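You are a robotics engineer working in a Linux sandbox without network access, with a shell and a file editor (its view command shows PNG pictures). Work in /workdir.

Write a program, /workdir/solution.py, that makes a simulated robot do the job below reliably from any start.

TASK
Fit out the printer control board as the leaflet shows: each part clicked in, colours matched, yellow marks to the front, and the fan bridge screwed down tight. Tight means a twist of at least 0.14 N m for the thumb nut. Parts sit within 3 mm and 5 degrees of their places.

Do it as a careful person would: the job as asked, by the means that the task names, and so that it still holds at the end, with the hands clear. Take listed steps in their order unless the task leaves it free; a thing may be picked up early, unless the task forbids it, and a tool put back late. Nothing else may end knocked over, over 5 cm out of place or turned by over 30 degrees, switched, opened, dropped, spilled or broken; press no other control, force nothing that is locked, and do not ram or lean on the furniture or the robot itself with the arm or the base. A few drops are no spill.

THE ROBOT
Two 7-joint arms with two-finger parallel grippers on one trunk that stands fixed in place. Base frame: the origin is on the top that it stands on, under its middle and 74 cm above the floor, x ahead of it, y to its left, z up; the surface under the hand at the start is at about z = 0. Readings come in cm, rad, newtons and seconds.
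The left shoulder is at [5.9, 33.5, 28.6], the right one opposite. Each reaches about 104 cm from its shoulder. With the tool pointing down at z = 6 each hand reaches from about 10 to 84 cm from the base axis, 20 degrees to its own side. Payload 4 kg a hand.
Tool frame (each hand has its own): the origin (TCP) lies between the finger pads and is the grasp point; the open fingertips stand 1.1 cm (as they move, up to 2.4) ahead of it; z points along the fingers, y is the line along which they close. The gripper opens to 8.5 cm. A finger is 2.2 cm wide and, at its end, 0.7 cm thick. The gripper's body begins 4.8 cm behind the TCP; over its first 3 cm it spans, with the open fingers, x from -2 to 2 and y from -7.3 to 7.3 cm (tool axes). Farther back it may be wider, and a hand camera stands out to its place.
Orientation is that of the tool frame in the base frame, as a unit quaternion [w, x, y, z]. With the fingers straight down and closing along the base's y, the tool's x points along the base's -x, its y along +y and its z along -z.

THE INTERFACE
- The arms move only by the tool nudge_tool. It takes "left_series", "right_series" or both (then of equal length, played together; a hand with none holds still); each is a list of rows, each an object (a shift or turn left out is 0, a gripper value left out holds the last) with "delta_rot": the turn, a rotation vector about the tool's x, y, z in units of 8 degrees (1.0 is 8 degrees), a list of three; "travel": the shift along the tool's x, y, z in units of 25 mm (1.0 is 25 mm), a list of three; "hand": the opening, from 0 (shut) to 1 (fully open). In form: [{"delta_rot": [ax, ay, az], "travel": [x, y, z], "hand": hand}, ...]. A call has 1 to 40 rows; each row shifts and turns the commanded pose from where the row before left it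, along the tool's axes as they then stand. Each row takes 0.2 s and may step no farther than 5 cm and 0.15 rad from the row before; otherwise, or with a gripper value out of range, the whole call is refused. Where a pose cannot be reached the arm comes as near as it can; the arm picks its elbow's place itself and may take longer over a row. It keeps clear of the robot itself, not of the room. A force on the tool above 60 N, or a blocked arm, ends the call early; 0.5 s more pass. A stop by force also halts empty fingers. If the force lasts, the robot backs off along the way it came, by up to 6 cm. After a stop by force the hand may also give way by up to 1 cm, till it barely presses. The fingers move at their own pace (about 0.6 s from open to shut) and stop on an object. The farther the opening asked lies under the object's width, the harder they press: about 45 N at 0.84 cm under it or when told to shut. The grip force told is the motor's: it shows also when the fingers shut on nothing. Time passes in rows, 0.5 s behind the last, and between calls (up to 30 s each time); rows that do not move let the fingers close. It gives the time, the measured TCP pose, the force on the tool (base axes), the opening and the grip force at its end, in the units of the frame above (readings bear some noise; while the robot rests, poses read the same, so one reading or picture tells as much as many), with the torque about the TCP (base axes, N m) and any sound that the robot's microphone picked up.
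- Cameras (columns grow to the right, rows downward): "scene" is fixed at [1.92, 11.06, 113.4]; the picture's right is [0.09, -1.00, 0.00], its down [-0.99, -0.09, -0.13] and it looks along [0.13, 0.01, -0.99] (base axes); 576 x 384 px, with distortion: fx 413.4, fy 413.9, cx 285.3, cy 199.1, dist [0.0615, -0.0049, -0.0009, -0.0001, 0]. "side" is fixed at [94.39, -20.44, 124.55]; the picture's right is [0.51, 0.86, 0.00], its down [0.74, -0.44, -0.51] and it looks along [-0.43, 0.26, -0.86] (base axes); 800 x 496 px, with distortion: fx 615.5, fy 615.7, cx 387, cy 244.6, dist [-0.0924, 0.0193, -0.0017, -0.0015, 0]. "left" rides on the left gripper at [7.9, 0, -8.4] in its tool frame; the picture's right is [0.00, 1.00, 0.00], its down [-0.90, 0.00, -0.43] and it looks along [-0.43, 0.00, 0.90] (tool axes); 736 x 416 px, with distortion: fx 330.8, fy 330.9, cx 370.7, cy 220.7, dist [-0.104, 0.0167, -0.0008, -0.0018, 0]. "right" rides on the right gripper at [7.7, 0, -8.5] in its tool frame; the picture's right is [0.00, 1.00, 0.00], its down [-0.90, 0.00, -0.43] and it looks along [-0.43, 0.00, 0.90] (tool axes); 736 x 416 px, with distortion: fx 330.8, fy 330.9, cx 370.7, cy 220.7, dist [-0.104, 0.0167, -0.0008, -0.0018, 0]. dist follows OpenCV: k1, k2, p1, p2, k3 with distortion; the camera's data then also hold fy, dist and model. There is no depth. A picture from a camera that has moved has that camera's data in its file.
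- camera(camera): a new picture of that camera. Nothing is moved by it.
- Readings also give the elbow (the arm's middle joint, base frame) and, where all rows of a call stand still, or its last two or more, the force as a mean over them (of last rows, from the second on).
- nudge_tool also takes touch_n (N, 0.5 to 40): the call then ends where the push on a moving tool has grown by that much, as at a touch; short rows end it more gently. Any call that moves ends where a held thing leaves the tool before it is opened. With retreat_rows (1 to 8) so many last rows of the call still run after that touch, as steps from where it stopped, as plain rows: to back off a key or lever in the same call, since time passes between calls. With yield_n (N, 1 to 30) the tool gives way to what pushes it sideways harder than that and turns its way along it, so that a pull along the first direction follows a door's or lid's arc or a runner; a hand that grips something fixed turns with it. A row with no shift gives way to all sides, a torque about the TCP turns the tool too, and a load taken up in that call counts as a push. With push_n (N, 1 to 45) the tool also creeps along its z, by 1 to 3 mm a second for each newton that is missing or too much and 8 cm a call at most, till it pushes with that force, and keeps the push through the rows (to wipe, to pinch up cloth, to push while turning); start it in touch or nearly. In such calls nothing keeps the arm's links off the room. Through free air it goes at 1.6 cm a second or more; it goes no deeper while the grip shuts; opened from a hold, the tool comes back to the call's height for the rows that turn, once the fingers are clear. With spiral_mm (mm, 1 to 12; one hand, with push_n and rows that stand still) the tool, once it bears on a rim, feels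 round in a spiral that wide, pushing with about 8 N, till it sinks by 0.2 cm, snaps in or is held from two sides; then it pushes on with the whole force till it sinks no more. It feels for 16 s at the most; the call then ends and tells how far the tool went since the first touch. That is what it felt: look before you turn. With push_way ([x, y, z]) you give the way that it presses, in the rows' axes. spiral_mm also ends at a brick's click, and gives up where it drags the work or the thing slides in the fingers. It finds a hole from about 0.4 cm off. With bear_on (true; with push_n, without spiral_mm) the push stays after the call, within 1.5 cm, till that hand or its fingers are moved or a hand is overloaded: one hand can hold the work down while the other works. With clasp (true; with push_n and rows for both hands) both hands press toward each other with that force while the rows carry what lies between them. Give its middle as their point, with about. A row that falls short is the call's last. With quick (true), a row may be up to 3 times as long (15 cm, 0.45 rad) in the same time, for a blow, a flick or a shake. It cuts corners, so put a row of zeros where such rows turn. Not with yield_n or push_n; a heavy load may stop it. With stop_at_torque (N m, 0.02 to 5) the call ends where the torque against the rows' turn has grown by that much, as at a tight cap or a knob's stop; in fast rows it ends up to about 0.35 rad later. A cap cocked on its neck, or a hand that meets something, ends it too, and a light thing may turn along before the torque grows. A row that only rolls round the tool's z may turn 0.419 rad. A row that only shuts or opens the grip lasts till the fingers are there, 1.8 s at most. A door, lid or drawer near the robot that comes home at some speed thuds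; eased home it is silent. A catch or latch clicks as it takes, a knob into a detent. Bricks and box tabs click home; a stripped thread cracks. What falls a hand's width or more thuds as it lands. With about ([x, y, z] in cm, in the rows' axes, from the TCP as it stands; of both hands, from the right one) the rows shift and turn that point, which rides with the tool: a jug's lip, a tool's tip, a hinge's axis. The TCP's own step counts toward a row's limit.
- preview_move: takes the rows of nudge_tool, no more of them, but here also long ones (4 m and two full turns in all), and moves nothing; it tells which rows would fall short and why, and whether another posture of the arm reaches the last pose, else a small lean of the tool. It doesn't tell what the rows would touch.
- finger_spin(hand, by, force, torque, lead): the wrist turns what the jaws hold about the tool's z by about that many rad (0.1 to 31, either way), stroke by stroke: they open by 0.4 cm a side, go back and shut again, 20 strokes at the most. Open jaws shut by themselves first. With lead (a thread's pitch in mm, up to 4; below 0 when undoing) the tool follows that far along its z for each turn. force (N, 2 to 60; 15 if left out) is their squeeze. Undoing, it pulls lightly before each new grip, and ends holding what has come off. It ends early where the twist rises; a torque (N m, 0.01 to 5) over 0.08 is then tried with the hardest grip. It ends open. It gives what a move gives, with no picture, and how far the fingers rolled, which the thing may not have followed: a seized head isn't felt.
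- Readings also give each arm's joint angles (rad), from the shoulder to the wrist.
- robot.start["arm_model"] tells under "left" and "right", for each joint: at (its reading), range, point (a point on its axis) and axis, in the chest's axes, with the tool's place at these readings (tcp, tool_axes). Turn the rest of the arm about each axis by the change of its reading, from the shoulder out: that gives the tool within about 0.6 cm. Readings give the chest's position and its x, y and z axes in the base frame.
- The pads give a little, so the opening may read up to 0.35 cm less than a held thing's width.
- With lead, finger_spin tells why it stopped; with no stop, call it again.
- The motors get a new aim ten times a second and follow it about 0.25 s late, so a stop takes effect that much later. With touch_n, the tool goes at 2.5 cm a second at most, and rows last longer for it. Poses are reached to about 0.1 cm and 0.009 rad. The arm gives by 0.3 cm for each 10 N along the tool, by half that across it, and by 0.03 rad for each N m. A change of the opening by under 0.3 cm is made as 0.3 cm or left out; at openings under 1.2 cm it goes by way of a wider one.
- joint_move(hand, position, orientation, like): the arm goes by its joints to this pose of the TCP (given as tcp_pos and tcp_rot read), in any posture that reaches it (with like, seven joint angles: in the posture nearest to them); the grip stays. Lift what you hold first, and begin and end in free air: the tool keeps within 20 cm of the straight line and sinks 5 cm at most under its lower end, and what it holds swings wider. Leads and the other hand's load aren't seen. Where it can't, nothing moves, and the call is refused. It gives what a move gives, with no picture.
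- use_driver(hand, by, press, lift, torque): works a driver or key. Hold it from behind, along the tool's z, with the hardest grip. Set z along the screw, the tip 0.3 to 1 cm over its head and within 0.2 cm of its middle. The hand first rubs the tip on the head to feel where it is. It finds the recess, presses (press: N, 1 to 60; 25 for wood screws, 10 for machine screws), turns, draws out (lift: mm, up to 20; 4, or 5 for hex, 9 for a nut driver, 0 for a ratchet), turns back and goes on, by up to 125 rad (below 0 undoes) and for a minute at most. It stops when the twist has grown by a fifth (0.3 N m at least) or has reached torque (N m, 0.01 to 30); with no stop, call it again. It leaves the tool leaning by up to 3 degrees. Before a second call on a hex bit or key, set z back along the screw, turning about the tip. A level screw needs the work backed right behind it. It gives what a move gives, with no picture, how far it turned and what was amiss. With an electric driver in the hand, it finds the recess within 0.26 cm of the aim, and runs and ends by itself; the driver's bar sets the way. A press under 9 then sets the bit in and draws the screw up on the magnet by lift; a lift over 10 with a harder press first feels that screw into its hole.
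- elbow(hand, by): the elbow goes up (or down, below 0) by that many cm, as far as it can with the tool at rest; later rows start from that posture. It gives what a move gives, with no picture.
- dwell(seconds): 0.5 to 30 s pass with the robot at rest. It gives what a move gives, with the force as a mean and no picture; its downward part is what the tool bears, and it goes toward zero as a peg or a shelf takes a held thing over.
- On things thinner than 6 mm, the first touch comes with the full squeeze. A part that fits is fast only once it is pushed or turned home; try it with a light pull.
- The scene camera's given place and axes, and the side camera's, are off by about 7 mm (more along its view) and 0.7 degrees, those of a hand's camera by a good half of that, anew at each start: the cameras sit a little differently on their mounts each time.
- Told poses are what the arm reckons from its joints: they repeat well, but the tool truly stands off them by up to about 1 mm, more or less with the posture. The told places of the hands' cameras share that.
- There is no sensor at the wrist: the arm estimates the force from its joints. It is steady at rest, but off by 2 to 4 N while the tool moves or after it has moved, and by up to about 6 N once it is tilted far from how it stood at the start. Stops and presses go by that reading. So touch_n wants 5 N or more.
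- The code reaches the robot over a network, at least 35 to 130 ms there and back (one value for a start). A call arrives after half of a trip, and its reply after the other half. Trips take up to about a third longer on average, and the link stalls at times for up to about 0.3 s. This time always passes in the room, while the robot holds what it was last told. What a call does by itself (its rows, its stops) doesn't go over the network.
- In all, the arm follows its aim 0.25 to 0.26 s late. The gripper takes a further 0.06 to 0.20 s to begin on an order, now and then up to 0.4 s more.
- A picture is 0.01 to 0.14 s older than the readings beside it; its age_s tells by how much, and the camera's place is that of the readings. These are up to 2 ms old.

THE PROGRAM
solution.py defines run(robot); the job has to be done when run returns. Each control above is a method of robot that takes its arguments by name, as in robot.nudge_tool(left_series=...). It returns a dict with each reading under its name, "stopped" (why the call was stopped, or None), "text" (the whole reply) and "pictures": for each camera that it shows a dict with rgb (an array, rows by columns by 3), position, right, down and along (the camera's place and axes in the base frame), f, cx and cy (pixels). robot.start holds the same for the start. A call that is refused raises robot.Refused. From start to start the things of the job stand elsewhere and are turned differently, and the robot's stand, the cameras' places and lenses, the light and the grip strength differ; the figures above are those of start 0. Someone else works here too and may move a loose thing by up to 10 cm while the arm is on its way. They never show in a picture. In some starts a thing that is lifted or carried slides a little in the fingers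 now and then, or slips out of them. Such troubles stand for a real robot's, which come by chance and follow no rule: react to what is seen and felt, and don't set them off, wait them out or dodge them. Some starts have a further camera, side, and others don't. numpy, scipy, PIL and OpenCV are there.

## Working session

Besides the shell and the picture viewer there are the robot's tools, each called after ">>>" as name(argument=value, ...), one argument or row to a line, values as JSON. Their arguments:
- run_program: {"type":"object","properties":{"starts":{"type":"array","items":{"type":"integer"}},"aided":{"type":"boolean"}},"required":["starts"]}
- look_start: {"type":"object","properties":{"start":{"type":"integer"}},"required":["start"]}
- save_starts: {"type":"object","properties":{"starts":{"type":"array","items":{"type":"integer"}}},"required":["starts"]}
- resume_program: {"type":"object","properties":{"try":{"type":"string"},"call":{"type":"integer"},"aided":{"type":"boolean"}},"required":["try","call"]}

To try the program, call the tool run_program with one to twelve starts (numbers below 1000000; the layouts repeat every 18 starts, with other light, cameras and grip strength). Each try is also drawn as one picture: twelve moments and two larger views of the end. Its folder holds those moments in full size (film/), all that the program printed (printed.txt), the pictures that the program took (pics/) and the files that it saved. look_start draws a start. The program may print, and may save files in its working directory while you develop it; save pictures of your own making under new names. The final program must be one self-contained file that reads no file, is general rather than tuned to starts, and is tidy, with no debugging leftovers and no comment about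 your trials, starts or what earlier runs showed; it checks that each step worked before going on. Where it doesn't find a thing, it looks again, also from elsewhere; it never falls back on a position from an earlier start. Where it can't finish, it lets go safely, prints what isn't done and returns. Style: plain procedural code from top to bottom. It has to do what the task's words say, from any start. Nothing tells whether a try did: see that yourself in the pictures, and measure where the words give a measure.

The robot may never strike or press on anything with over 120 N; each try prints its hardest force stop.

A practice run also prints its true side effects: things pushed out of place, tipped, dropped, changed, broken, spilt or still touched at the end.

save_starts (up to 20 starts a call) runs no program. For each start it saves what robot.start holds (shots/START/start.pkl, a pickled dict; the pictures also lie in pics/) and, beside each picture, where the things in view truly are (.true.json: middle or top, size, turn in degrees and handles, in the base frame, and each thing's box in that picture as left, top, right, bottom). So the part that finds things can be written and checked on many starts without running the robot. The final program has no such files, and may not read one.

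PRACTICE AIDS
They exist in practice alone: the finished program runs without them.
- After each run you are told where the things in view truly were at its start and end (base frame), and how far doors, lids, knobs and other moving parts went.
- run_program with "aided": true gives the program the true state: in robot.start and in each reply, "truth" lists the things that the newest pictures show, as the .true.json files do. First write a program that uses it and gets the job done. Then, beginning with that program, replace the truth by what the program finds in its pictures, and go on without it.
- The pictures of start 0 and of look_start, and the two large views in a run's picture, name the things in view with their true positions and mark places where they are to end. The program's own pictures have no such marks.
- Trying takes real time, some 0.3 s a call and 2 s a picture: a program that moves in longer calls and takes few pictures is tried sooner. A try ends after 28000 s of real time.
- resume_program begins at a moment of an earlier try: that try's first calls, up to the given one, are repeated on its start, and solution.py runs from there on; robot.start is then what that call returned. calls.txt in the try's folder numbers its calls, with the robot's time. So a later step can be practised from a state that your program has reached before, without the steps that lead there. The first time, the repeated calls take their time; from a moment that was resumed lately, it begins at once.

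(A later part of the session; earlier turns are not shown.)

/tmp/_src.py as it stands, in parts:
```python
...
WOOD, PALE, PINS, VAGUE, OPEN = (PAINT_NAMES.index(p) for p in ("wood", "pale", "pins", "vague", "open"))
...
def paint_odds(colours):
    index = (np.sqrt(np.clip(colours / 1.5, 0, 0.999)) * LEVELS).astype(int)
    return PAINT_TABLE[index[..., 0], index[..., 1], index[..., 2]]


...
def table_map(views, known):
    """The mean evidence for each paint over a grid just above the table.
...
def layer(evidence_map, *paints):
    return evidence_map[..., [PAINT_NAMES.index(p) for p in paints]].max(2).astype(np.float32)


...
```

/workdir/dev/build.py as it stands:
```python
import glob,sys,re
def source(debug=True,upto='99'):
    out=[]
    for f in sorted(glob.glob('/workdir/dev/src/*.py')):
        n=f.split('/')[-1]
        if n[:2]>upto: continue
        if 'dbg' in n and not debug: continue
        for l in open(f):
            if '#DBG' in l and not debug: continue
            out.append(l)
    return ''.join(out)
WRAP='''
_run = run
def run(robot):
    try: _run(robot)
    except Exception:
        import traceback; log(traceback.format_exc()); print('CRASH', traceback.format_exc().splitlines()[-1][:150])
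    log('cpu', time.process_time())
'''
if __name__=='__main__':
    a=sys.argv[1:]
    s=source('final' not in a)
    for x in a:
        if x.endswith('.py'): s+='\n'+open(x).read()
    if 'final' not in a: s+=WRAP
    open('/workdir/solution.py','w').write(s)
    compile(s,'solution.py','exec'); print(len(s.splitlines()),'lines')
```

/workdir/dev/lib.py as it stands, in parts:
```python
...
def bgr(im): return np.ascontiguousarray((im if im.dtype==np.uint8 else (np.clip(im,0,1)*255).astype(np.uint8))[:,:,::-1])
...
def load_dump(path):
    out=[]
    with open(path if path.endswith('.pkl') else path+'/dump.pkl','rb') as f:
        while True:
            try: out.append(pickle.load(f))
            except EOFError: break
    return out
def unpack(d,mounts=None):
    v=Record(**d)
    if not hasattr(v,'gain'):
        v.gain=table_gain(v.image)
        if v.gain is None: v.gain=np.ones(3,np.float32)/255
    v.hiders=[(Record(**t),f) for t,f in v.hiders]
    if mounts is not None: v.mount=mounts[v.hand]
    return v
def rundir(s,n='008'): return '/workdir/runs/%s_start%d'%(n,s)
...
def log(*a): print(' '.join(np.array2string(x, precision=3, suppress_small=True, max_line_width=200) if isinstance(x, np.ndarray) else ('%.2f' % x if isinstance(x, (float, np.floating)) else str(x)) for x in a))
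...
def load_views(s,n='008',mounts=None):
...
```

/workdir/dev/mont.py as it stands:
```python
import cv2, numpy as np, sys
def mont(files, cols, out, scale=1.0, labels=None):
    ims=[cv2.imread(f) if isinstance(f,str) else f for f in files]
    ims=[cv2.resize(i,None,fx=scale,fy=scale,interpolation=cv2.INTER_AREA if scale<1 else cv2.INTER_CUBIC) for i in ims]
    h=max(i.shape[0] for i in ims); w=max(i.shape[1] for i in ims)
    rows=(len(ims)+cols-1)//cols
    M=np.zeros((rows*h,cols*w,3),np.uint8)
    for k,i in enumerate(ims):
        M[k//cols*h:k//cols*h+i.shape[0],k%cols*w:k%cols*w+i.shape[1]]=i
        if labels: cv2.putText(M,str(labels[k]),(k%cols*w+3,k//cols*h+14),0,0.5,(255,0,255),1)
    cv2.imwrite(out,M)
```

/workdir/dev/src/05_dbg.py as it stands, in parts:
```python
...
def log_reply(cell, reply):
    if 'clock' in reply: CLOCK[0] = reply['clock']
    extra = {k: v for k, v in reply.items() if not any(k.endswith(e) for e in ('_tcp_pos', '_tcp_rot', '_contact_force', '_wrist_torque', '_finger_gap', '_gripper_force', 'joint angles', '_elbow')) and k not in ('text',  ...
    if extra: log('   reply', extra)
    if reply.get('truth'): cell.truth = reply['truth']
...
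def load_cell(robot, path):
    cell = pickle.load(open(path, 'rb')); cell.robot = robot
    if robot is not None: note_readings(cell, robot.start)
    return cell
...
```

>>> run_program(
  starts=[48,49,50,51,52,53,54],
)

```text
start 48: the program ran to its end; ended at 79 s after 53 calls; force stops 0; side effects: none; picture: runs/010_start48/film.png
truly, at the start (base frame, cm): orange spacer middle [15.3, 8.2, 1.7], turned -108.0 degrees; orange spacer middle [15.2, -17.4, 1.7], turned 44.0 degrees; fan bridge middle [40.7, -19.5, 1.6], turned 162.0 degrees; purple stepper driver middle [46.0, 47.9, 0.7], turned -98.0 degrees; red stepper driver middle [20.8, 49.5, 0.7], turned 152.0 degrees; blue stepper driver middle [24.0, 41.5, 0.7], turned -146.0 degrees; white stepper driver middle [11.3, 18.0, 0.7], turned -97.0 degrees; processor module middle [13.1, 26.4, 0.7], turned 20.0 degrees; black relay middle [34.2, 35.2, 0.8], turned 159.0 degrees; red fuse middle [41.8, 10.3, 0.2], turned 78.0 degrees; blue fuse middle [20.3, 31.2, 0.2], turned -81.0 degrees; green terminal block middle [26.9, -3.9, 1.3], turned 49.0 degrees; orange terminal block middle [31.3, 6.7, 1.3], turned 117.0 degrees; thumb nut middle [41.4, 5.1, 0.7], turned -171.0 degrees; thumb nut middle [55.2, -7.4, 0.7], turned 141.0 degrees; bridge rest middle [37.3, -9.0, 0.7], turned -92.0 degrees
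truly, at the end (base frame, cm): orange spacer middle [15.3, 8.2, 1.7], turned -108.0 degrees; orange spacer middle [15.2, -17.4, 1.7], turned 44.0 degrees; fan bridge middle [40.7, -19.5, 1.6], turned 162.0 degrees; purple stepper driver middle [46.0, 47.9, 0.7], turned -98.0 degrees; red stepper driver middle [20.8, 49.5, 0.7], turned 152.0 degrees; blue stepper driver middle [24.0, 41.5, 0.7], turned -146.0 degrees; white stepper driver middle [11.3, 18.0, 0.7], turned -97.0 degrees; processor module middle [13.1, 26.4, 0.7], turned 20.0 degrees; black relay middle [34.2, 35.2, 0.8], turned 159.0 degrees; red fuse middle [41.8, 10.3, 0.2], turned 78.0 degrees; blue fuse middle [20.3, 31.2, 0.2], turned -81.0 degrees; green terminal block middle [26.9, -3.9, 1.3], turned 49.0 degrees; orange terminal block middle [31.3, 6.7, 1.3], turned 117.0 degrees; thumb nut middle [41.4, 5.1, 0.7], turned -171.0 degrees; thumb nut middle [55.2, -7.4, 0.7], turned 141.0 degrees; leaflet middle [57.0, 22.6, 13.3], turned -91.0 degrees

start 49: the program ran to its end; ended at 81 s after 53 calls; force stops 0; side effects: none; picture: runs/010_start49/film.png
truly, at the start (base frame, cm): orange spacer middle [12.9, -15.6, 2.3], turned 7.0 degrees; orange spacer middle [1.9, -11.7, 1.7], turned -143.0 degrees; fan bridge middle [34.5, 6.6, 1.5], turned 77.0 degrees; purple stepper driver middle [15.3, 41.1, 0.7], turned 119.0 degrees; red stepper driver middle [10.6, 11.2, 0.7], turned -160.0 degrees; blue stepper driver middle [7.9, 41.4, 0.7], turned 165.0 degrees; white stepper driver middle [29.6, 49.8, 0.7], turned -130.0 degrees; processor module middle [23.9, 40.5, 0.7], turned -29.0 degrees; black relay middle [14.0, 27.6, 0.8], turned 78.0 degrees; red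 fuse middle [28.6, -25.7, 0.2], turned 55.0 degrees; blue fuse middle [17.7, 20.6, 0.8], turned -91.0 degrees; green terminal block middle [42.5, -5.7, 0.7], turned 174.0 degrees; orange terminal block middle [26.0, 3.8, 0.8], turned 152.0 degrees; thumb nut middle [30.7, -20.0, 0.7], turned -103.0 degrees; thumb nut middle [3.1, -15.6, 0.7], turned 171.0 degrees; bridge rest middle [33.3, -9.0, 0.7], turned -90.0 degrees
truly, at the end (base frame, cm): orange spacer middle [12.9, -15.6, 2.3], turned 7.0 degrees; orange spacer middle [1.9, -11.7, 1.7], turned -143.0 degrees; fan bridge middle [34.5, 6.6, 1.5], turned 77.0 degrees; purple stepper driver middle [15.3, 41.1, 0.7], turned 119.0 degrees; red stepper driver middle [10.6, 11.2, 0.7], turned -160.0 degrees; blue stepper driver middle [7.9, 41.4, 0.7], turned 165.0 degrees; white stepper driver middle [29.6, 49.8, 0.7], turned -130.0 degrees; processor module middle [23.9, 40.5, 0.7], turned -29.0 degrees; black relay middle [14.0, 27.6, 0.8], turned 78.0 degrees; red fuse middle [28.6, -25.7, 0.2], turned 55.0 degrees; blue fuse middle [17.7, 20.6, 0.8], turned -91.0 degrees; green terminal block middle [42.5, -5.7, 0.7], turned 174.0 degrees; orange terminal block middle [26.0, 3.8, 0.8], turned 152.0 degrees; thumb nut middle [30.7, -20.0, 0.7], turned -103.0 degrees; thumb nut middle [3.1, -15.6, 0.7], turned 171.0 degrees; leaflet middle [50.6, 28.9, 13.3], turned -92.0 degrees

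start 50: the program ran to its end; ended at 98 s after 81 calls; force stops 11, the hardest at 96 N; side effects: none; picture: runs/010_start50/film.png
truly, at the start (base frame, cm): orange spacer middle [8.6, 20.2, 1.7], turned 6.0 degrees; orange spacer middle [-2.4, -18.6, 1.7], turned -42.0 degrees; fan bridge middle [20.7, -12.2, 2.1], turned -135.0 degrees; purple stepper driver middle [59.6, 29.2, 0.7], turned -125.0 degrees; red stepper driver middle [50.7, 21.1, 0.7], turned -40.0 degrees; blue stepper driver middle [51.2, 56.2, 0.7], turned 61.0 degrees; white stepper driver middle [43.9, 47.0, 0.7], turned 46.0 degrees; processor module middle [52.7, 32.2, 0.7], turned 52.0 degrees; black relay middle [34.8, 29.9, 0.8], turned 1.0 degrees; red fuse middle [19.6, -2.3, 0.8], turned 16.0 degrees; blue fuse middle [33.4, -22.7, 0.2], turned -10.0 degrees; green terminal block middle [10.5, 2.8, 1.0], turned 133.0 degrees; orange terminal block middle [25.9, -25.2, 0.7], turned -106.0 degrees; thumb nut middle [-1.0, -9.8, 0.7], turned 125.0 degrees; thumb nut middle [14.1, 7.0, 1.0], turned 35.0 degrees; leaflet middle [53.1, -3.4, 13.3], turned -142.0 degrees
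truly, at the end (base frame, cm): orange spacer middle [8.6, 20.2, 1.7], turned 6.0 degrees; orange spacer middle [-2.4, -18.6, 1.7], turned -42.0 degrees; fan bridge middle [20.7, -12.2, 2.1], turned -135.0 degrees; purple stepper driver middle [48.7, 19.7, 0.7], turned -173.0 degrees; red stepper driver middle [50.9, 21.1, 0.7], turned -33.0 degrees; blue stepper driver middle [51.2, 56.2, 0.7], turned 61.0 degrees; white stepper driver middle [30.8, 57.9, 0.7], turned -155.0 degrees; processor module middle [42.7, 26.0, 0.7], turned -179.0 degrees; black relay middle [34.8, 29.9, 0.8], turned 1.0 degrees; red fuse middle [19.6, -2.3, 0.8], turned 16.0 degrees; blue fuse middle [33.4, -22.7, 0.2], turned -10.0 degrees; green terminal block middle [10.5, 2.8, 1.0], turned 133.0 degrees; orange terminal block middle [25.9, -25.2, 0.7], turned -106.0 degrees; thumb nut middle [-1.0, -9.8, 0.7], turned 125.0 degrees; thumb nut middle [14.1, 7.0, 1.0], turned 35.0 degrees; leaflet middle [44.1, 28.8, 5.9], turned -34.0 degrees

start 51: the program ran to its end; ended at 79 s after 51 calls; force stops 0; side effects: none; picture: runs/010_start51/film.png
truly, at the start (base frame, cm): orange spacer middle [17.6, -35.4, 1.7], turned 10.0 degrees; orange spacer middle [40.0, -30.6, 1.7], turned -178.0 degrees; fan bridge middle [59.1, -29.7, 1.0], turned -166.0 degrees; purple stepper driver middle [15.5, 23.9, 0.7], turned -42.0 degrees; red stepper driver middle [45.3, 10.4, 0.7], turned 23.0 degrees; blue stepper driver middle [21.5, 26.0, 0.7], turned -13.0 degrees; white stepper driver middle [37.0, 34.8, 0.7], turned -109.0 degrees; processor module middle [40.5, 26.3, 0.7], turned 75.0 degrees; black relay middle [15.8, 6.7, 0.8], turned 170.0 degrees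; red fuse middle [39.8, -41.1, 0.2], turned -125.0 degrees; blue fuse middle [25.1, -10.5, 0.2], turned -49.0 degrees; green terminal block middle [31.6, -30.6, 1.3], turned -45.0 degrees; orange terminal block middle [32.5, -50.8, 0.7], turned -92.0 degrees; thumb nut middle [40.0, -22.8, 0.7], turned -3.0 degrees; thumb nut middle [41.3, -55.4, 0.7], turned -37.0 degrees; leaflet middle [59.3, 1.2, 13.3], turned -92.0 degrees
truly, at the end (base frame, cm): orange spacer middle [17.6, -35.4, 1.7], turned 10.0 degrees; orange spacer middle [40.0, -30.6, 1.7], turned -178.0 degrees; fan bridge middle [59.1, -29.7, 1.0], turned -166.0 degrees; purple stepper driver middle [15.5, 23.9, 0.7], turned -42.0 degrees; red stepper driver middle [45.3, 10.4, 0.7], turned 23.0 degrees; blue stepper driver middle [21.5, 26.0, 0.7], turned -13.0 degrees; white stepper driver middle [37.0, 34.8, 0.7], turned -109.0 degrees; processor module middle [40.5, 26.3, 0.7], turned 75.0 degrees; black relay middle [15.8, 6.7, 0.8], turned 170.0 degrees; red fuse middle [39.8, -41.1, 0.2], turned -125.0 degrees; blue fuse middle [25.1, -10.5, 0.2], turned -49.0 degrees; green terminal block middle [31.6, -30.6, 1.3], turned -45.0 degrees; orange terminal block middle [32.5, -50.8, 0.7], turned -92.0 degrees; thumb nut middle [40.0, -22.8, 0.7], turned -3.0 degrees; thumb nut middle [41.3, -55.4, 0.7], turned -37.0 degrees; leaflet middle [59.3, 1.2, 13.3], turned -92.0 degrees

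start 52: the program ran to its end; ended at 78 s after 53 calls; force stops 0; side effects: none; picture: runs/010_start52/film.png
truly, at the start (base frame, cm): orange spacer middle [41.2, 19.3, 1.7], turned 33.0 degrees; orange spacer middle [24.6, -4.7, 2.3], turned 93.0 degrees; fan bridge middle [49.3, -9.1, 2.1], turned -62.0 degrees; purple stepper driver middle [32.2, 52.3, 0.7], turned -52.0 degrees; red stepper driver middle [30.0, 36.2, 0.7], turned 12.0 degrees; blue stepper driver middle [18.6, 35.0, 0.7], turned -38.0 degrees; white stepper driver middle [16.5, 16.4, 0.7], turned -145.0 degrees; processor module middle [14.4, 25.5, 0.7], turned 4.0 degrees; black relay middle [15.2, 44.5, 0.8], turned -154.0 degrees; red fuse middle [38.8, 7.9, 0.2], turned 74.0 degrees; blue fuse middle [10.2, 12.1, 0.2], turned 143.0 degrees; green terminal block middle [20.0, -13.3, 0.7], turned -3.0 degrees; orange terminal block middle [27.3, -8.9, 1.3], turned -88.0 degrees; thumb nut middle [28.4, -18.2, 1.3], turned 91.0 degrees; thumb nut middle [25.8, 3.6, 0.7], turned -140.0 degrees; bridge rest middle [48.4, -5.4, 0.7], turned -68.0 degrees
truly, at the end (base frame, cm): orange spacer middle [41.2, 19.3, 1.7], turned 33.0 degrees; orange spacer middle [24.6, -4.7, 2.3], turned 93.0 degrees; fan bridge middle [49.3, -9.1, 2.1], turned -62.0 degrees; purple stepper driver middle [32.2, 52.3, 0.7], turned -52.0 degrees; red stepper driver middle [30.0, 36.2, 0.7], turned 12.0 degrees; blue stepper driver middle [18.6, 35.0, 0.7], turned -38.0 degrees; white stepper driver middle [16.5, 16.4, 0.7], turned -145.0 degrees; processor module middle [14.4, 25.5, 0.7], turned 4.0 degrees; black relay middle [15.2, 44.5, 0.8], turned -154.0 degrees; red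 fuse middle [38.8, 7.9, 0.2], turned 74.0 degrees; blue fuse middle [10.2, 12.1, 0.2], turned 143.0 degrees; green terminal block middle [20.0, -13.3, 0.7], turned -3.0 degrees; orange terminal block middle [27.3, -8.9, 1.3], turned -88.0 degrees; thumb nut middle [28.4, -18.2, 1.3], turned 91.0 degrees; thumb nut middle [25.8, 3.6, 0.7], turned -140.0 degrees; leaflet middle [56.0, 27.4, 13.3], turned -92.0 degrees

start 53: the program ran to its end; ended at 78 s after 52 calls; force stops 0; side effects: none; picture: runs/010_start53/film.png
truly, at the start (base frame, cm): orange spacer middle [36.5, 22.5, 1.7], turned -9.0 degrees; orange spacer middle [39.4, -3.0, 1.7], turned 25.0 degrees; fan bridge middle [37.7, -11.2, 1.1], turned -175.0 degrees; purple stepper driver middle [41.0, 41.8, 0.7], turned -101.0 degrees; red stepper driver middle [5.4, 19.1, 0.7], turned 72.0 degrees; blue stepper driver middle [31.9, 51.9, 0.7], turned 122.0 degrees; white stepper driver middle [12.4, 64.3, 0.7], turned -80.0 degrees; processor module middle [22.8, 37.9, 0.7], turned 64.0 degrees; black relay middle [14.8, 26.9, 0.8], turned -107.0 degrees; red fuse middle [9.8, -1.6, 0.2], turned -108.0 degrees; blue fuse middle [14.9, -11.3, 0.2], turned 61.0 degrees; green terminal block middle [10.3, 15.0, 0.7], turned 108.0 degrees; orange terminal block middle [10.9, -8.9, 0.7], turned -86.0 degrees; thumb nut middle [14.8, 11.1, 0.7], turned -83.0 degrees; thumb nut middle [38.0, -19.7, 0.7], turned 53.0 degrees; leaflet middle [52.1, 16.6, 13.3], turned -89.0 degrees
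truly, at the end (base frame, cm): orange spacer middle [36.5, 22.5, 1.7], turned -9.0 degrees; orange spacer middle [39.4, -3.0, 1.7], turned 25.0 degrees; fan bridge middle [37.7, -11.2, 1.1], turned -175.0 degrees; purple stepper driver middle [41.0, 41.8, 0.7], turned -101.0 degrees; red stepper driver middle [5.4, 19.1, 0.7], turned 72.0 degrees; blue stepper driver middle [31.9, 51.9, 0.7], turned 122.0 degrees; white stepper driver middle [12.4, 64.3, 0.7], turned -80.0 degrees; processor module middle [22.8, 37.9, 0.7], turned 64.0 degrees; black relay middle [14.8, 26.9, 0.8], turned -107.0 degrees; red fuse middle [9.8, -1.6, 0.2], turned -108.0 degrees; blue fuse middle [14.9, -11.3, 0.2], turned 61.0 degrees; green terminal block middle [10.3, 15.0, 0.7], turned 108.0 degrees; orange terminal block middle [10.9, -8.9, 0.7], turned -86.0 degrees; thumb nut middle [14.8, 11.1, 0.7], turned -83.0 degrees; thumb nut middle [38.0, -19.7, 0.7], turned 53.0 degrees; leaflet middle [52.1, 16.6, 13.3], turned -89.0 degrees

start 54: the program ran to its end; ended at 77 s after 52 calls; force stops 0; side effects: none; picture: runs/010_start54/film.png
truly, at the start (base frame, cm): orange spacer middle [9.9, -9.0, 1.7], turned -46.0 degrees; orange spacer middle [35.5, -29.7, 1.7], turned -54.0 degrees; fan bridge middle [51.7, -19.7, 1.0], turned -174.0 degrees; purple stepper driver middle [28.7, 39.9, 0.7], turned -85.0 degrees; red stepper driver middle [22.5, 31.4, 0.7], turned 31.0 degrees; blue stepper driver middle [23.6, 53.4, 0.7], turned 174.0 degrees; white stepper driver middle [42.2, 58.7, 0.7], turned 171.0 degrees; processor module middle [43.0, 34.4, 0.7], turned 71.0 degrees; black relay middle [19.3, 37.4, 0.8], turned 89.0 degrees;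 red fuse middle [41.2, -5.7, 0.2], turned -112.0 degrees; blue fuse middle [24.1, 10.4, 0.2], turned -107.0 degrees; green terminal block middle [20.1, -7.3, 0.7], turned -75.0 degrees; orange terminal block middle [21.4, 4.9, 0.7], turned 142.0 degrees; thumb nut middle [28.1, -19.1, 1.3], turned -165.0 degrees; thumb nut middle [12.1, -16.1, 0.7], turned 65.0 degrees; cone insert middle [43.3, 69.5, 2.2], turned 90.0 degrees
truly, at the end (base frame, cm): orange spacer middle [35.5, -29.7, 1.7], turned -54.0 degrees; fan bridge middle [51.7, -19.7, 1.0], turned -174.0 degrees; purple stepper driver middle [28.7, 39.9, 0.7], turned -85.0 degrees; red stepper driver middle [22.5, 31.4, 0.7], turned 31.0 degrees; blue stepper driver middle [23.6, 53.4, 0.7], turned 174.0 degrees; white stepper driver middle [42.2, 58.7, 0.7], turned 171.0 degrees; processor module middle [43.0, 34.4, 0.7], turned 71.0 degrees; black relay middle [19.3, 37.4, 0.8], turned 89.0 degrees; red fuse middle [41.2, -5.7, 0.2], turned -112.0 degrees; blue fuse middle [24.1, 10.4, 0.2], turned -107.0 degrees; green terminal block middle [20.1, -7.3, 0.7], turned -75.0 degrees; orange terminal block middle [21.4, 4.9, 0.7], turned 142.0 degrees; thumb nut middle [28.1, -19.1, 1.3], turned -165.0 degrees; thumb nut middle [12.1, -16.1, 0.7], turned 65.0 degrees; leaflet middle [58.5, 14.9, 13.3], turned -89.0 degrees; white parts holder middle [32.4, -12.6, 0.9], turned -87.0 degrees
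```

```bash
cd /workdir/runs; cut -c1-250 010_start50/log.txt | head -40; for s in 48 49 51 52 53 54; do grep -E "leaflet|holder|rest|clutter|None|cpu|spare" 010_start$s/log.txt | cut -c1-220; done
```

```text
[   3|   4]    reply {'left_mean force': [-2.75, -0.24, 0.71], 'right_mean force': [0.59, 0.02, 0.78]}
[   5|   9]    reply {'left_mean force': [-2.71, -0.3, 0.88], 'right_mean force': [-0.36, -0.94, 1.44]}
[   8|  12]    reply {'left_mean force': [-3.96, 1.06, 0.39], 'right_mean force': [0.73, -0.56, 1.96]}
[  14|  20]    reply {'left_mean force': [-1.33, 0.46, -1.27], 'right_mean force': [0.68, -0.52, 1.96]}
[  17|  25]    reply {'left_mean force': [-1.24, 0.08, 0.78], 'right_mean force': [0.49, -0.52, 2.0]}
[  19|  30]    reply {'left_mean force': [-2.28, 1.3, -0.29], 'right_mean force': [0.64, -0.77, 2.13]}
[  21|  36]    reply {'left_mean force': [-2.17, 1.61, -0.37], 'right_mean force': [0.16, -0.12, 0.31]}
[  24|  40]    reply {'left_mean force': [-2.15, 1.58, -0.38], 'right_mean force': [0.16, -0.22, 1.31]}
[  30|  48]    reply {'left_mean force': [-2.15, 1.6, -0.38], 'right_mean force': [-0.49, -0.22, 1.32]}
[  33|  55]    reply {'left_mean force': [-2.07, 1.64, -0.26], 'right_mean force': [0.44, 0.74, 2.02]}
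[  35|  59]    reply {'left_mean force': [-2.05, 1.65, -0.21], 'right_mean force': [-0.29, 0.03, -0.22]}
[  35|  63] board [300, 457, -420, -93]
[  35|  64] clutter [[14, -20, 29, -4, 7], [9, -1, 18, 5, 14], [53, 7, 54, 10, 4], [57, 10, 62, 14, 29]]
[  44|  71]    reply {'left_mean force': [-2.65, -1.2, 0.97], 'right_mean force': [0.4, 0.22, -0.65]}
[  52|  81]    reply {'left_mean force': [-1.95, 0.49, 1.62], 'right_mean force': [0.35, 0.25, -0.58]}
[  58|  89]    reply {'left_mean force': [-2.42, 0.6, -1.02], 'right_mean force': [0.4, 0.27, -0.56]}
[  60|  94]    reply {'left_mean force': [-1.68, -0.69, -0.62], 'right_mean force': [0.42, 0.25, -0.59]}
[  64|  97]    reply {'stopped': 'stopped in row 15 (right hand): the force on the tool passed its limit at 60 N (the readings are from after the stop); the commanded pose is now the measured one', 'stops so far': '1, the hardest at 60 N', 'stopped i
[  66| 100]    reply {'stopped': 'stopped in row 3 (right hand): the force on the tool passed its limit at 81 N (the readings are from after the stop); the commanded pose is now the measured one', 'stops so far': '2, the hardest at 81 N', 'stopped in
[  67| 101]    reply {'stopped': 'stopped in row 3 (right hand): the force on the tool passed its limit at 66 N (the readings are from after the stop); the commanded pose is now the measured one', 'stops so far': '3, the hardest at 81 N', 'stopped in
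[  68| 103]    reply {'stopped': 'stopped in row 3 (right hand): the force on the tool passed its limit at 87 N (the readings are from after the stop); the commanded pose is now the measured one', 'stops so far': '4, the hardest at 87 N', 'stopped in
[  69| 105]    reply {'stopped': 'stopped in row 3 (right hand): the force on the tool passed its limit at 68 N (the readings are from after the stop); the commanded pose is now the measured one', 'stops so far': '5, the hardest at 87 N', 'stopped in
[  71| 107]    reply {'stopped': 'stopped in row 3 (right hand): the force on the tool passed its limit at 69 N (the readings are from after the stop); the commanded pose is now the measured one', 'stops so far': '6, the hardest at 87 N', 'stopped in
[  72| 110]    reply {'stopped': 'stopped in row 3 (right hand): the force on the tool passed its limit at 82 N (the readings are from after the stop); the commanded pose is now the measured one', 'stops so far': '7, the hardest at 87 N', 'stopped in
[  74| 112]    reply {'stopped': 'stopped in row 3 (right hand): the force on the tool passed its limit at 96 N (the readings are from after the stop); the commanded pose is now the measured one', 'stops so far': '8, the hardest at 96 N', 'stopped in
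[  76| 114]    reply {'left_mean force': [-3.32, -0.66, 1.69], 'right_mean force': [0.47, -1.08, -0.28], 'stops so far': '8, the hardest at 96 N'}
[  78| 118]    reply {'stopped': 'stopped in row 7 (right hand): the force on the tool passed its limit at 75 N (the readings are from after the stop); the commanded pose is now the measured one', 'stops so far': '9, the hardest at 96 N', 'stopped in
[  80| 121]    reply {'stopped': 'stopped in row 6 (right hand): the force on the tool passed its limit at 69 N (the readings are from after the stop); the commanded pose is now the measured one', 'stops so far': '10, the hardest at 96 N', 'stopped i
[  81| 123]    reply {'stopped': 'stopped in row 5 (right hand): the force on the tool passed its limit at 81 N (the readings are from after the stop); the commanded pose is now the measured one', 'stops so far': '11, the hardest at 96 N', 'stopped i
[  83| 127]    reply {'stopped': 'stopped in row 6 (right hand): the arm was blocked (hand on something outside); the commanded pose is now the measured one', 'stops so far': '12, the hardest at 96 N', 'stopped in row 6 (right hand)': 'the arm was bl
[  85| 129]    reply {'stopped': 'stopped in row 5 (right hand): the arm was blocked (hand on something outside); the commanded pose is now the measured one', 'stops so far': '13, the hardest at 96 N', 'stopped in row 5 (right hand)': 'the arm was bl
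[  87| 132]    reply {'stopped': 'stopped in row 6 (right hand): the arm was blocked (hand on something outside); the commanded pose is now the measured one', 'stops so far': '14, the hardest at 96 N', 'stopped in row 6 (right hand)': 'the arm was bl
[  90| 136]    reply {'left_mean force': [-2.08, -0.8, 1.45], 'right_mean force': [-0.18, 0.42, 2.38], 'stops so far': '14, the hardest at 96 N'}
[  92| 137]    reply {'left_mean force': [-2.07, -0.79, 1.41], 'right_mean force': [0.35, -2.21, -0.35], 'stops so far': '14, the hardest at 96 N'}
[  98| 145]    reply {'left_mean force': [-2.07, -0.77, 1.37], 'right_mean force': [0.24, 0.72, 1.23], 'stops so far': '14, the hardest at 96 N'}
[  98| 167] calibrate 13 13 7 [ 0.07  0.16 -0.12  0.01  0.    0.    0.01  0.75 -0.36  0.    0.   -0.01 -0.01  0.04  0.01 -0.   -0.    0.01] [0.4, 0.7, 0.7, 0.6, 0.6, 0.3, 0.8, 0.8, 0.7, 0.9, 0.9, 0.8, 0.6] [0.6, 0.6, 0.6, 0.6, 0.6, 0.6, 0.5]
[  98| 176] leaflet 0.70 [47.02  4.21 -0.  ]
[  98| 188] holder 0.72 [12.11 -3.71 -0.  ]
[  98| 223] bridge 2.87 0.87 [ 20.61 -12.21   1.31] rest 0.35 [ 20.63 -12.19  -0.  ]
[  98| 308]    candidate processor module 13.57 [52.67 32.21  0.64] 
[  37|  64] clutter [[20, -25, 51, 1, 11], [47, 2, 60, 44, 29]]
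[  79| 151] leaflet 0.96 [47.35 22.69  0.  ]
[  79| 163] holder 0.71 [25.33 -8.59  0.  ]
[  79| 197] bridge 3.01 0.81 [ 40.72 -19.35   0.92] rest 0.53 [37.36 -8.03  0.  ]
[  79| 272] clutter []
[  79| 272] cpu 67.72
[  38|  66] clutter [[11, -16, 24, 2, 10], [30, -2, 38, 17, 8], [41, 8, 60, 50, 29]]
[  81| 139] leaflet 0.92 [41.17 29.21  0.  ]
[  81| 143] holder 0.74 [17.34 -7.36 -0.  ]
[  81| 162] bridge 2.96 0.86 [34.63  6.45  0.93] rest 0.63 [33.42 -9.    0.  ]
[  81| 278]    candidate white stepper driver 2.54 [ 9.72 30.63  3.13] spare
[  81| 279]    candidate relay 1.94 [ 0.39 -4.45  1.93] spare
[  81| 281] clutter []
[  81| 281] cpu 65.22
[  36|  58] clutter [[26, -41, 35, -20, 13], [50, -34, 54, -29, 5], [50, -17, 53, -7, 29], [50, -2, 62, 23, 29], [33, 47, 36, 52, 5], [41, 47, 45, 52, 7], [33, 55, 36, 59, 5], [41, 55, 45, 59, 5], [38, 65, 42, 70, 7]]
[  78| 133] leaflet 0.86 [49.7   1.39  0.  ]
[  78| 148] holder 0.80 [ 29.98 -30.83  -0.  ]
[  78| 167] bridge 2.60 0.84 [ 59.07 -29.63   0.34] rest 0.37 [ 59.65 -29.51  -0.  ]
[  78| 264]    candidate red fuse 1.63 [34.37  3.03  1.02] spare
[  78| 266] clutter [[32, 47, 38, 52, 7], [41, 47, 45, 52, 7], [32, 55, 38, 61, 7], [41, 55, 45, 61, 7], [21, 62, 23, 68, 8], [33, 65, 44, 71, 16]]
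[  78| 266] cpu 58.74
[  37|  59] clutter [[42, -19, 56, 1, 8], [23, -17, 32, -4, 8], [45, 5, 60, 49, 29], [14, 23, 15, 28, 2], [14, 43, 17, 46, 4]]
[  78| 139] leaflet 0.91 [46.43 27.68  0.  ]
[  78| 154] holder 0.57 [27.02 -9.9   0.  ]
[  78| 173] bridge 2.66 0.65 [49.35 -9.06  1.49] rest 0.29 [  4.8  -40.28  -0.  ]
[  78| 267]    candidate relay 4.21 [1.84 4.28 2.51] spare
[  78| 267]    candidate white stepper driver 2.62 [  9.69 -30.94   1.91] spare
[  78| 269] clutter []
[  78| 269] cpu 60.61
[  40|  68] clutter [[15, -19, 26, 1, 13], [27, -14, 48, -8, 5], [42, -5, 65, 38, 29], [9, 14, 12, 16, 2]]
[  78| 138] leaflet 0.66 [42.43 16.32 -0.  ]
[  78| 142] holder 0.73 [21.41 -9.02  0.  ]
[  78| 165] bridge 2.78 0.70 [ 37.83 -11.13   0.23] rest 0.43 [33.32 -8.97 -0.  ]
[  78| 272]    candidate left spacer 2.13 [11.19 -9.04  2.01] spare
[  78| 275] clutter []
[  78| 275] cpu 61.69
[  40|  70] clutter [[27, -23, 38, -2, 10], [41, -23, 62, -17, 5], [48, -7, 66, 37, 29], [42, 34, 45, 35, 4]]
[  77| 136] leaflet 0.88 [48.91 14.74  0.  ]
[  77| 141] holder 0.73 [ 32.43 -12.62  -0.  ]
[  77| 156] bridge 3.04 0.85 [ 51.72 -19.76   0.27] rest 0.60 [ 44.38 -18.39  -0.  ]
[  77| 266]    candidate red stepper driver 1.58 [37.32 15.39  0.76] spare
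[  77| 270] clutter []
[  77| 270] cpu 61.46
```

View /workdir/runs/010_start50/film.png

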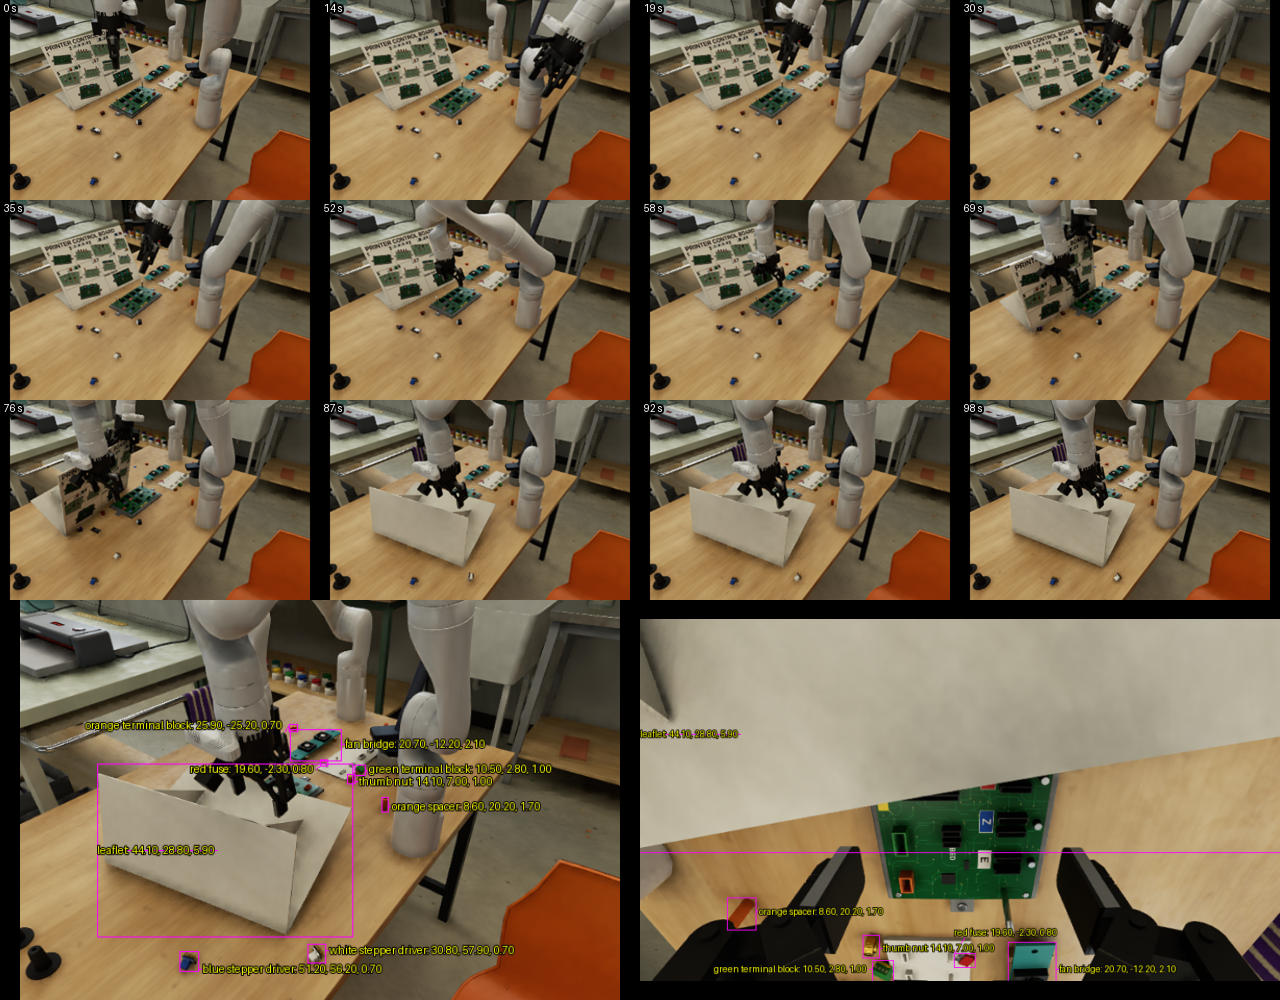

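```bash
cd /workdir/dev; python3 - <<'EOF'
s=open('lib.py').read()
s+='''
def load_run(s,n,name='studied'):
    cell=load_cell(None,rundir(s,n)+'/%s.pkl'%name)
    V=[unpack(d,{h.name:h.mount for h in cell.hands}) for nm,c,d in load_dump(rundir(s,n)) if nm=='view']
    return cell,V
def show_map(M,on): return np.stack([np.clip(128+60*layer(M,'pale'),0,255),np.clip(80+60*layer(M,'vague'),0,255),on*90],-1).astype(np.uint8)[::-1,::-1].transpose(1,0,2).copy()
'''
open('lib.py','w').write(s)
s=open('src/05_dbg.py').read()
s=s.replace("and 'joints allow' not in k and v}","and 'joints allow' not in k and 'mean force' not in k and not k.startswith('stopped in') and v}")
open('src/05_dbg.py','w').write(s)
EOF
cat > /tmp/a.py <<'EOF'
import sys; sys.path.insert(0,'/workdir/dev')
from lib import *
ims=[]
for s in (50,54,52,53):
    cell,V=load_run(s,'010'); S=[v for v in V if v.tag=='survey'][:10]
    M=table_map(S,[cell.furniture[k] for k in('trunk','mast')]); ims.append(show_map(M,cell.table))
    if s==50: ims2=[cv2.resize(bgr(v.image),(368,208)) for v in S]
mont([cv2.resize(i,None,fx=1.2,fy=1.2) for i in ims]+ims2,4,'/workdir/viz/a.png')
EOF
python3 /tmp/a.py
```

```text
(no output)
```

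View /workdir/viz/a.png

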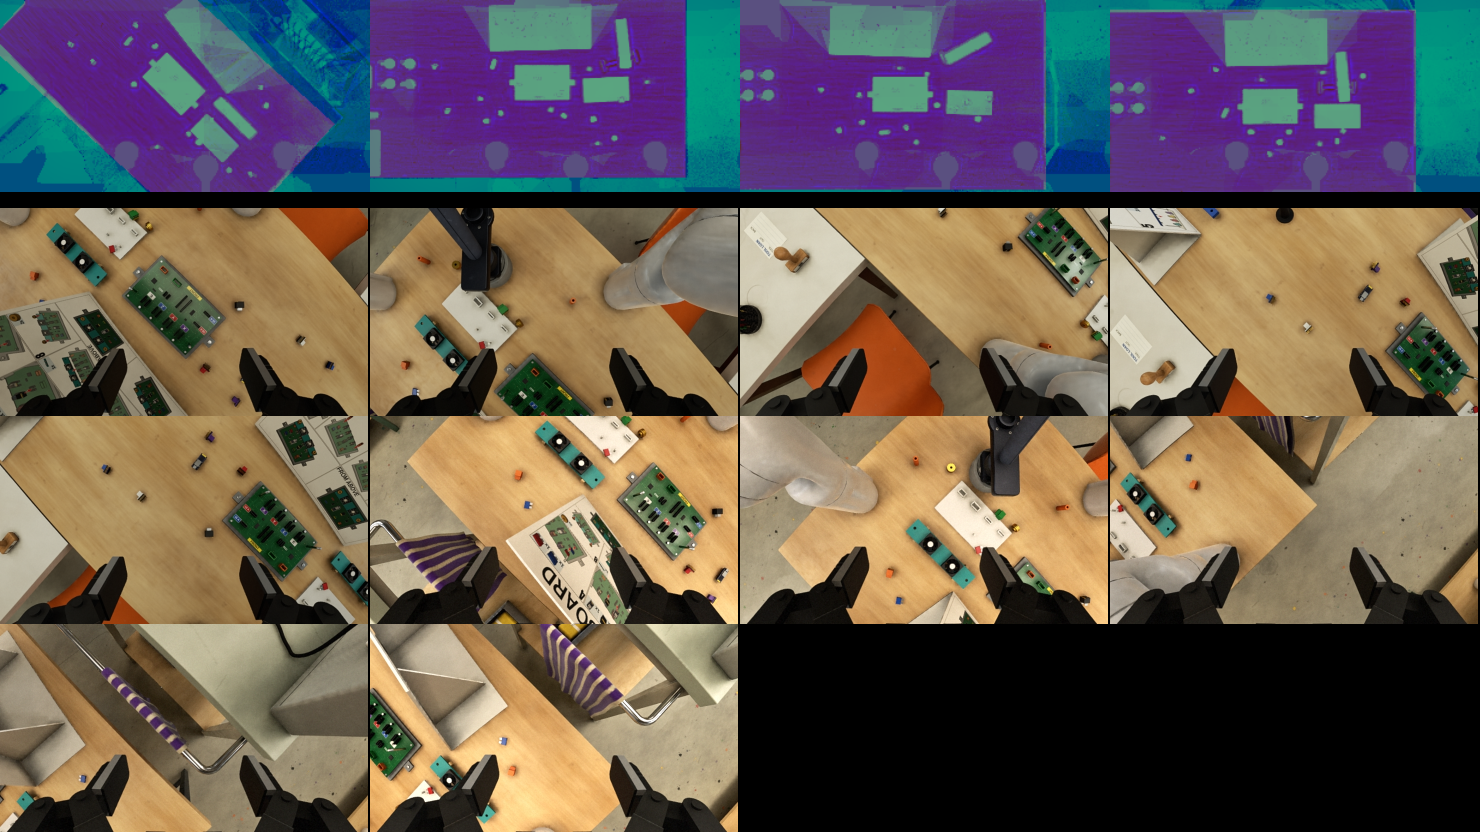

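```bash
cd /workdir/dev; cat > /tmp/a.py <<'EOF'
import sys; sys.path.insert(0,'/workdir/dev')
from lib import *
ims=[]
cell,V=load_run(50,'010'); S=[v for v in V if v.tag=='survey'][:10]
for k in (0,4,5,8):
    v=S[k]; o=paint_odds(v.image*v.gain); r=np.log(o[...,WOOD]/o[...,VAGUE]); print(v.gain*255)
    ims+=[bgr(v.image*v.gain),bgr(np.stack([r>0,r>1,r>2],-1)*1.0)]
mont(ims,4,'/workdir/viz/a.png',.5)
EOF
python3 /tmp/a.py
```

```text
[1.069 1.077 1.171]
[1.039 1.037 1.126]
[0.817 0.833 0.886]
[1.124 1.014 0.891]
```

View /workdir/viz/a.png

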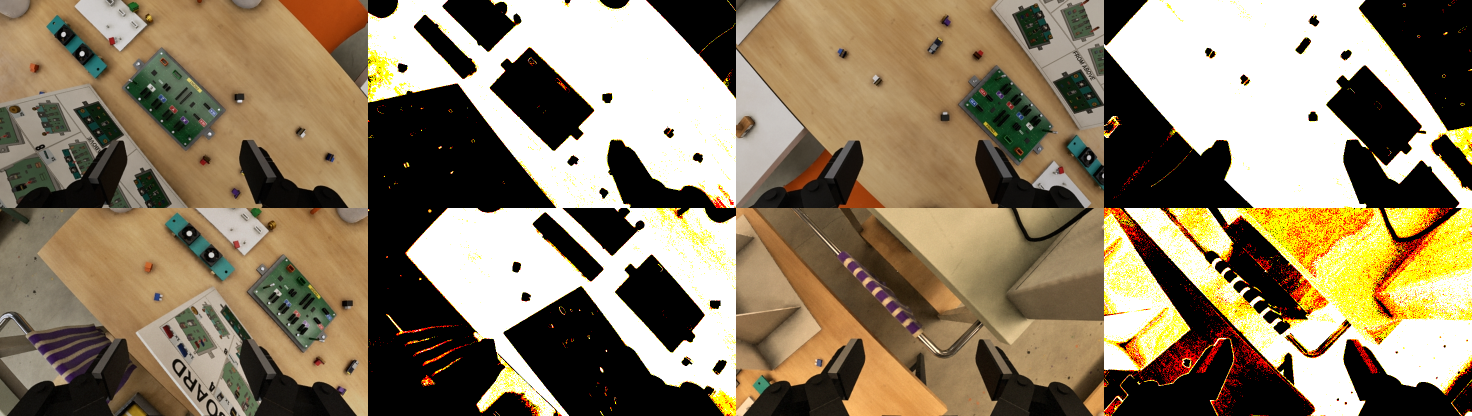

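```bash
cd /workdir/dev; cat > /tmp/a.py <<'EOF'
import sys; sys.path.insert(0,'/workdir/dev')
from lib import *
for s in (36,37,38,39,40,41,42,43,45,46,47):
    hands,V=load_views(s)
    for h in ('left','right'):
        g=np.array([v.gain*255 for v in V if v.hand==h]); r=np.log(g[:,[0,2]]/g[:,1:2])
        print(s,h[0],len(g),np.percentile(r[:,0],[0,10,50,90,100]).round(2),np.percentile(r[:,1],[0,10,50,90,100]).round(2),np.percentile(g[:,1],[0,50,100]).round(2))
EOF
python3 /tmp/a.py
```

```text
36 l 20 [-0.09 -0.08 -0.07 -0.05 -0.05] [0.09 0.09 0.1  0.12 0.12] [0.94 1.05 1.19]
36 r 23 [-0.08 -0.08 -0.06 -0.01  0.07] [-0.11  0.05  0.1   0.13  0.13] [0.99 1.11 1.27]
37 l 17 [-0.01  0.    0.03  0.05  0.05] [-0.05 -0.04 -0.03  0.    0.01] [0.75 0.8  0.89]
37 r 18 [0.03 0.04 0.07 0.09 0.11] [-0.14 -0.07 -0.02  0.02  0.03] [0.67 0.73 0.84]
38 l 12 [-0.04 -0.03 -0.02 -0.   -0.  ] [0.06 0.06 0.07 0.09 0.1 ] [0.95 1.04 1.11]
38 r 30 [-0.04 -0.02 -0.01  0.01  0.02] [-0.    0.    0.02  0.06  0.06] [0.88 1.   1.06]
39 l 15 [-0.01 -0.    0.01  0.03  0.03] [0.01 0.01 0.03 0.06 0.06] [0.83 0.92 1.01]
39 r 21 [-0.01  0.    0.02  0.03  0.04] [-0.01  0.    0.03  0.06  0.06] [0.81 0.9  0.97]
40 l 11 [-0.05 -0.04 -0.02 -0.01 -0.01] [0.01 0.01 0.02 0.04 0.06] [1.02 1.07 1.25]
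40 r 27 [0.01 0.02 0.03 0.04 0.05] [0.01 0.01 0.03 0.05 0.07] [1.15 1.35 1.46]
41 l 15 [-0.04 -0.04 -0.01  0.    0.  ] [0.01 0.01 0.01 0.05 0.06] [0.99 1.09 1.28]
41 r 27 [-0.07 -0.05 -0.04 -0.02 -0.02] [0.02 0.02 0.04 0.06 0.08] [1.07 1.17 1.36]
42 l 11 [-0.09 -0.09 -0.07 -0.06 -0.06] [0.07 0.07 0.09 0.11 0.13] [1.04 1.14 1.36]
42 r 26 [-0.11 -0.11 -0.1  -0.07  0.05] [-0.11  0.07  0.1   0.12  0.12] [1.16 1.24 1.37]
43 l 17 [-0.12 -0.11 -0.1  -0.08 -0.08] [0.11 0.11 0.12 0.14 0.14] [1.31 1.37 1.51]
43 r 27 [-0.05 -0.03 -0.02  0.    0.02] [-0.01  0.02  0.05  0.08  0.1 ] [0.92 1.06 1.14]
45 l 9 [0.04 0.04 0.06 0.07 0.08] [-0.08 -0.07 -0.06 -0.04 -0.04] [0.83 0.89 0.95]
45 r 29 [0.04 0.04 0.05 0.07 0.08] [-0.09 -0.08 -0.06 -0.04 -0.03] [0.77 0.85 0.92]
46 l 20 [-0.06 -0.05 -0.04 -0.03 -0.02] [0.03 0.05 0.06 0.07 0.09] [1.02 1.13 1.21]
46 r 20 [-0.01 -0.01  0.    0.02  0.03] [-0.02 -0.01  0.01  0.03  0.03] [0.95 1.1  1.2 ]
47 l 13 [-0.16 -0.16 -0.15 -0.14 -0.04] [-0.11  0.09  0.11  0.12  0.13] [0.92 1.02 1.09]
47 r 27 [0.04 0.04 0.06 0.07 0.07] [-0.05 -0.04 -0.02 -0.    0.  ] [0.85 0.93 1.08]
```

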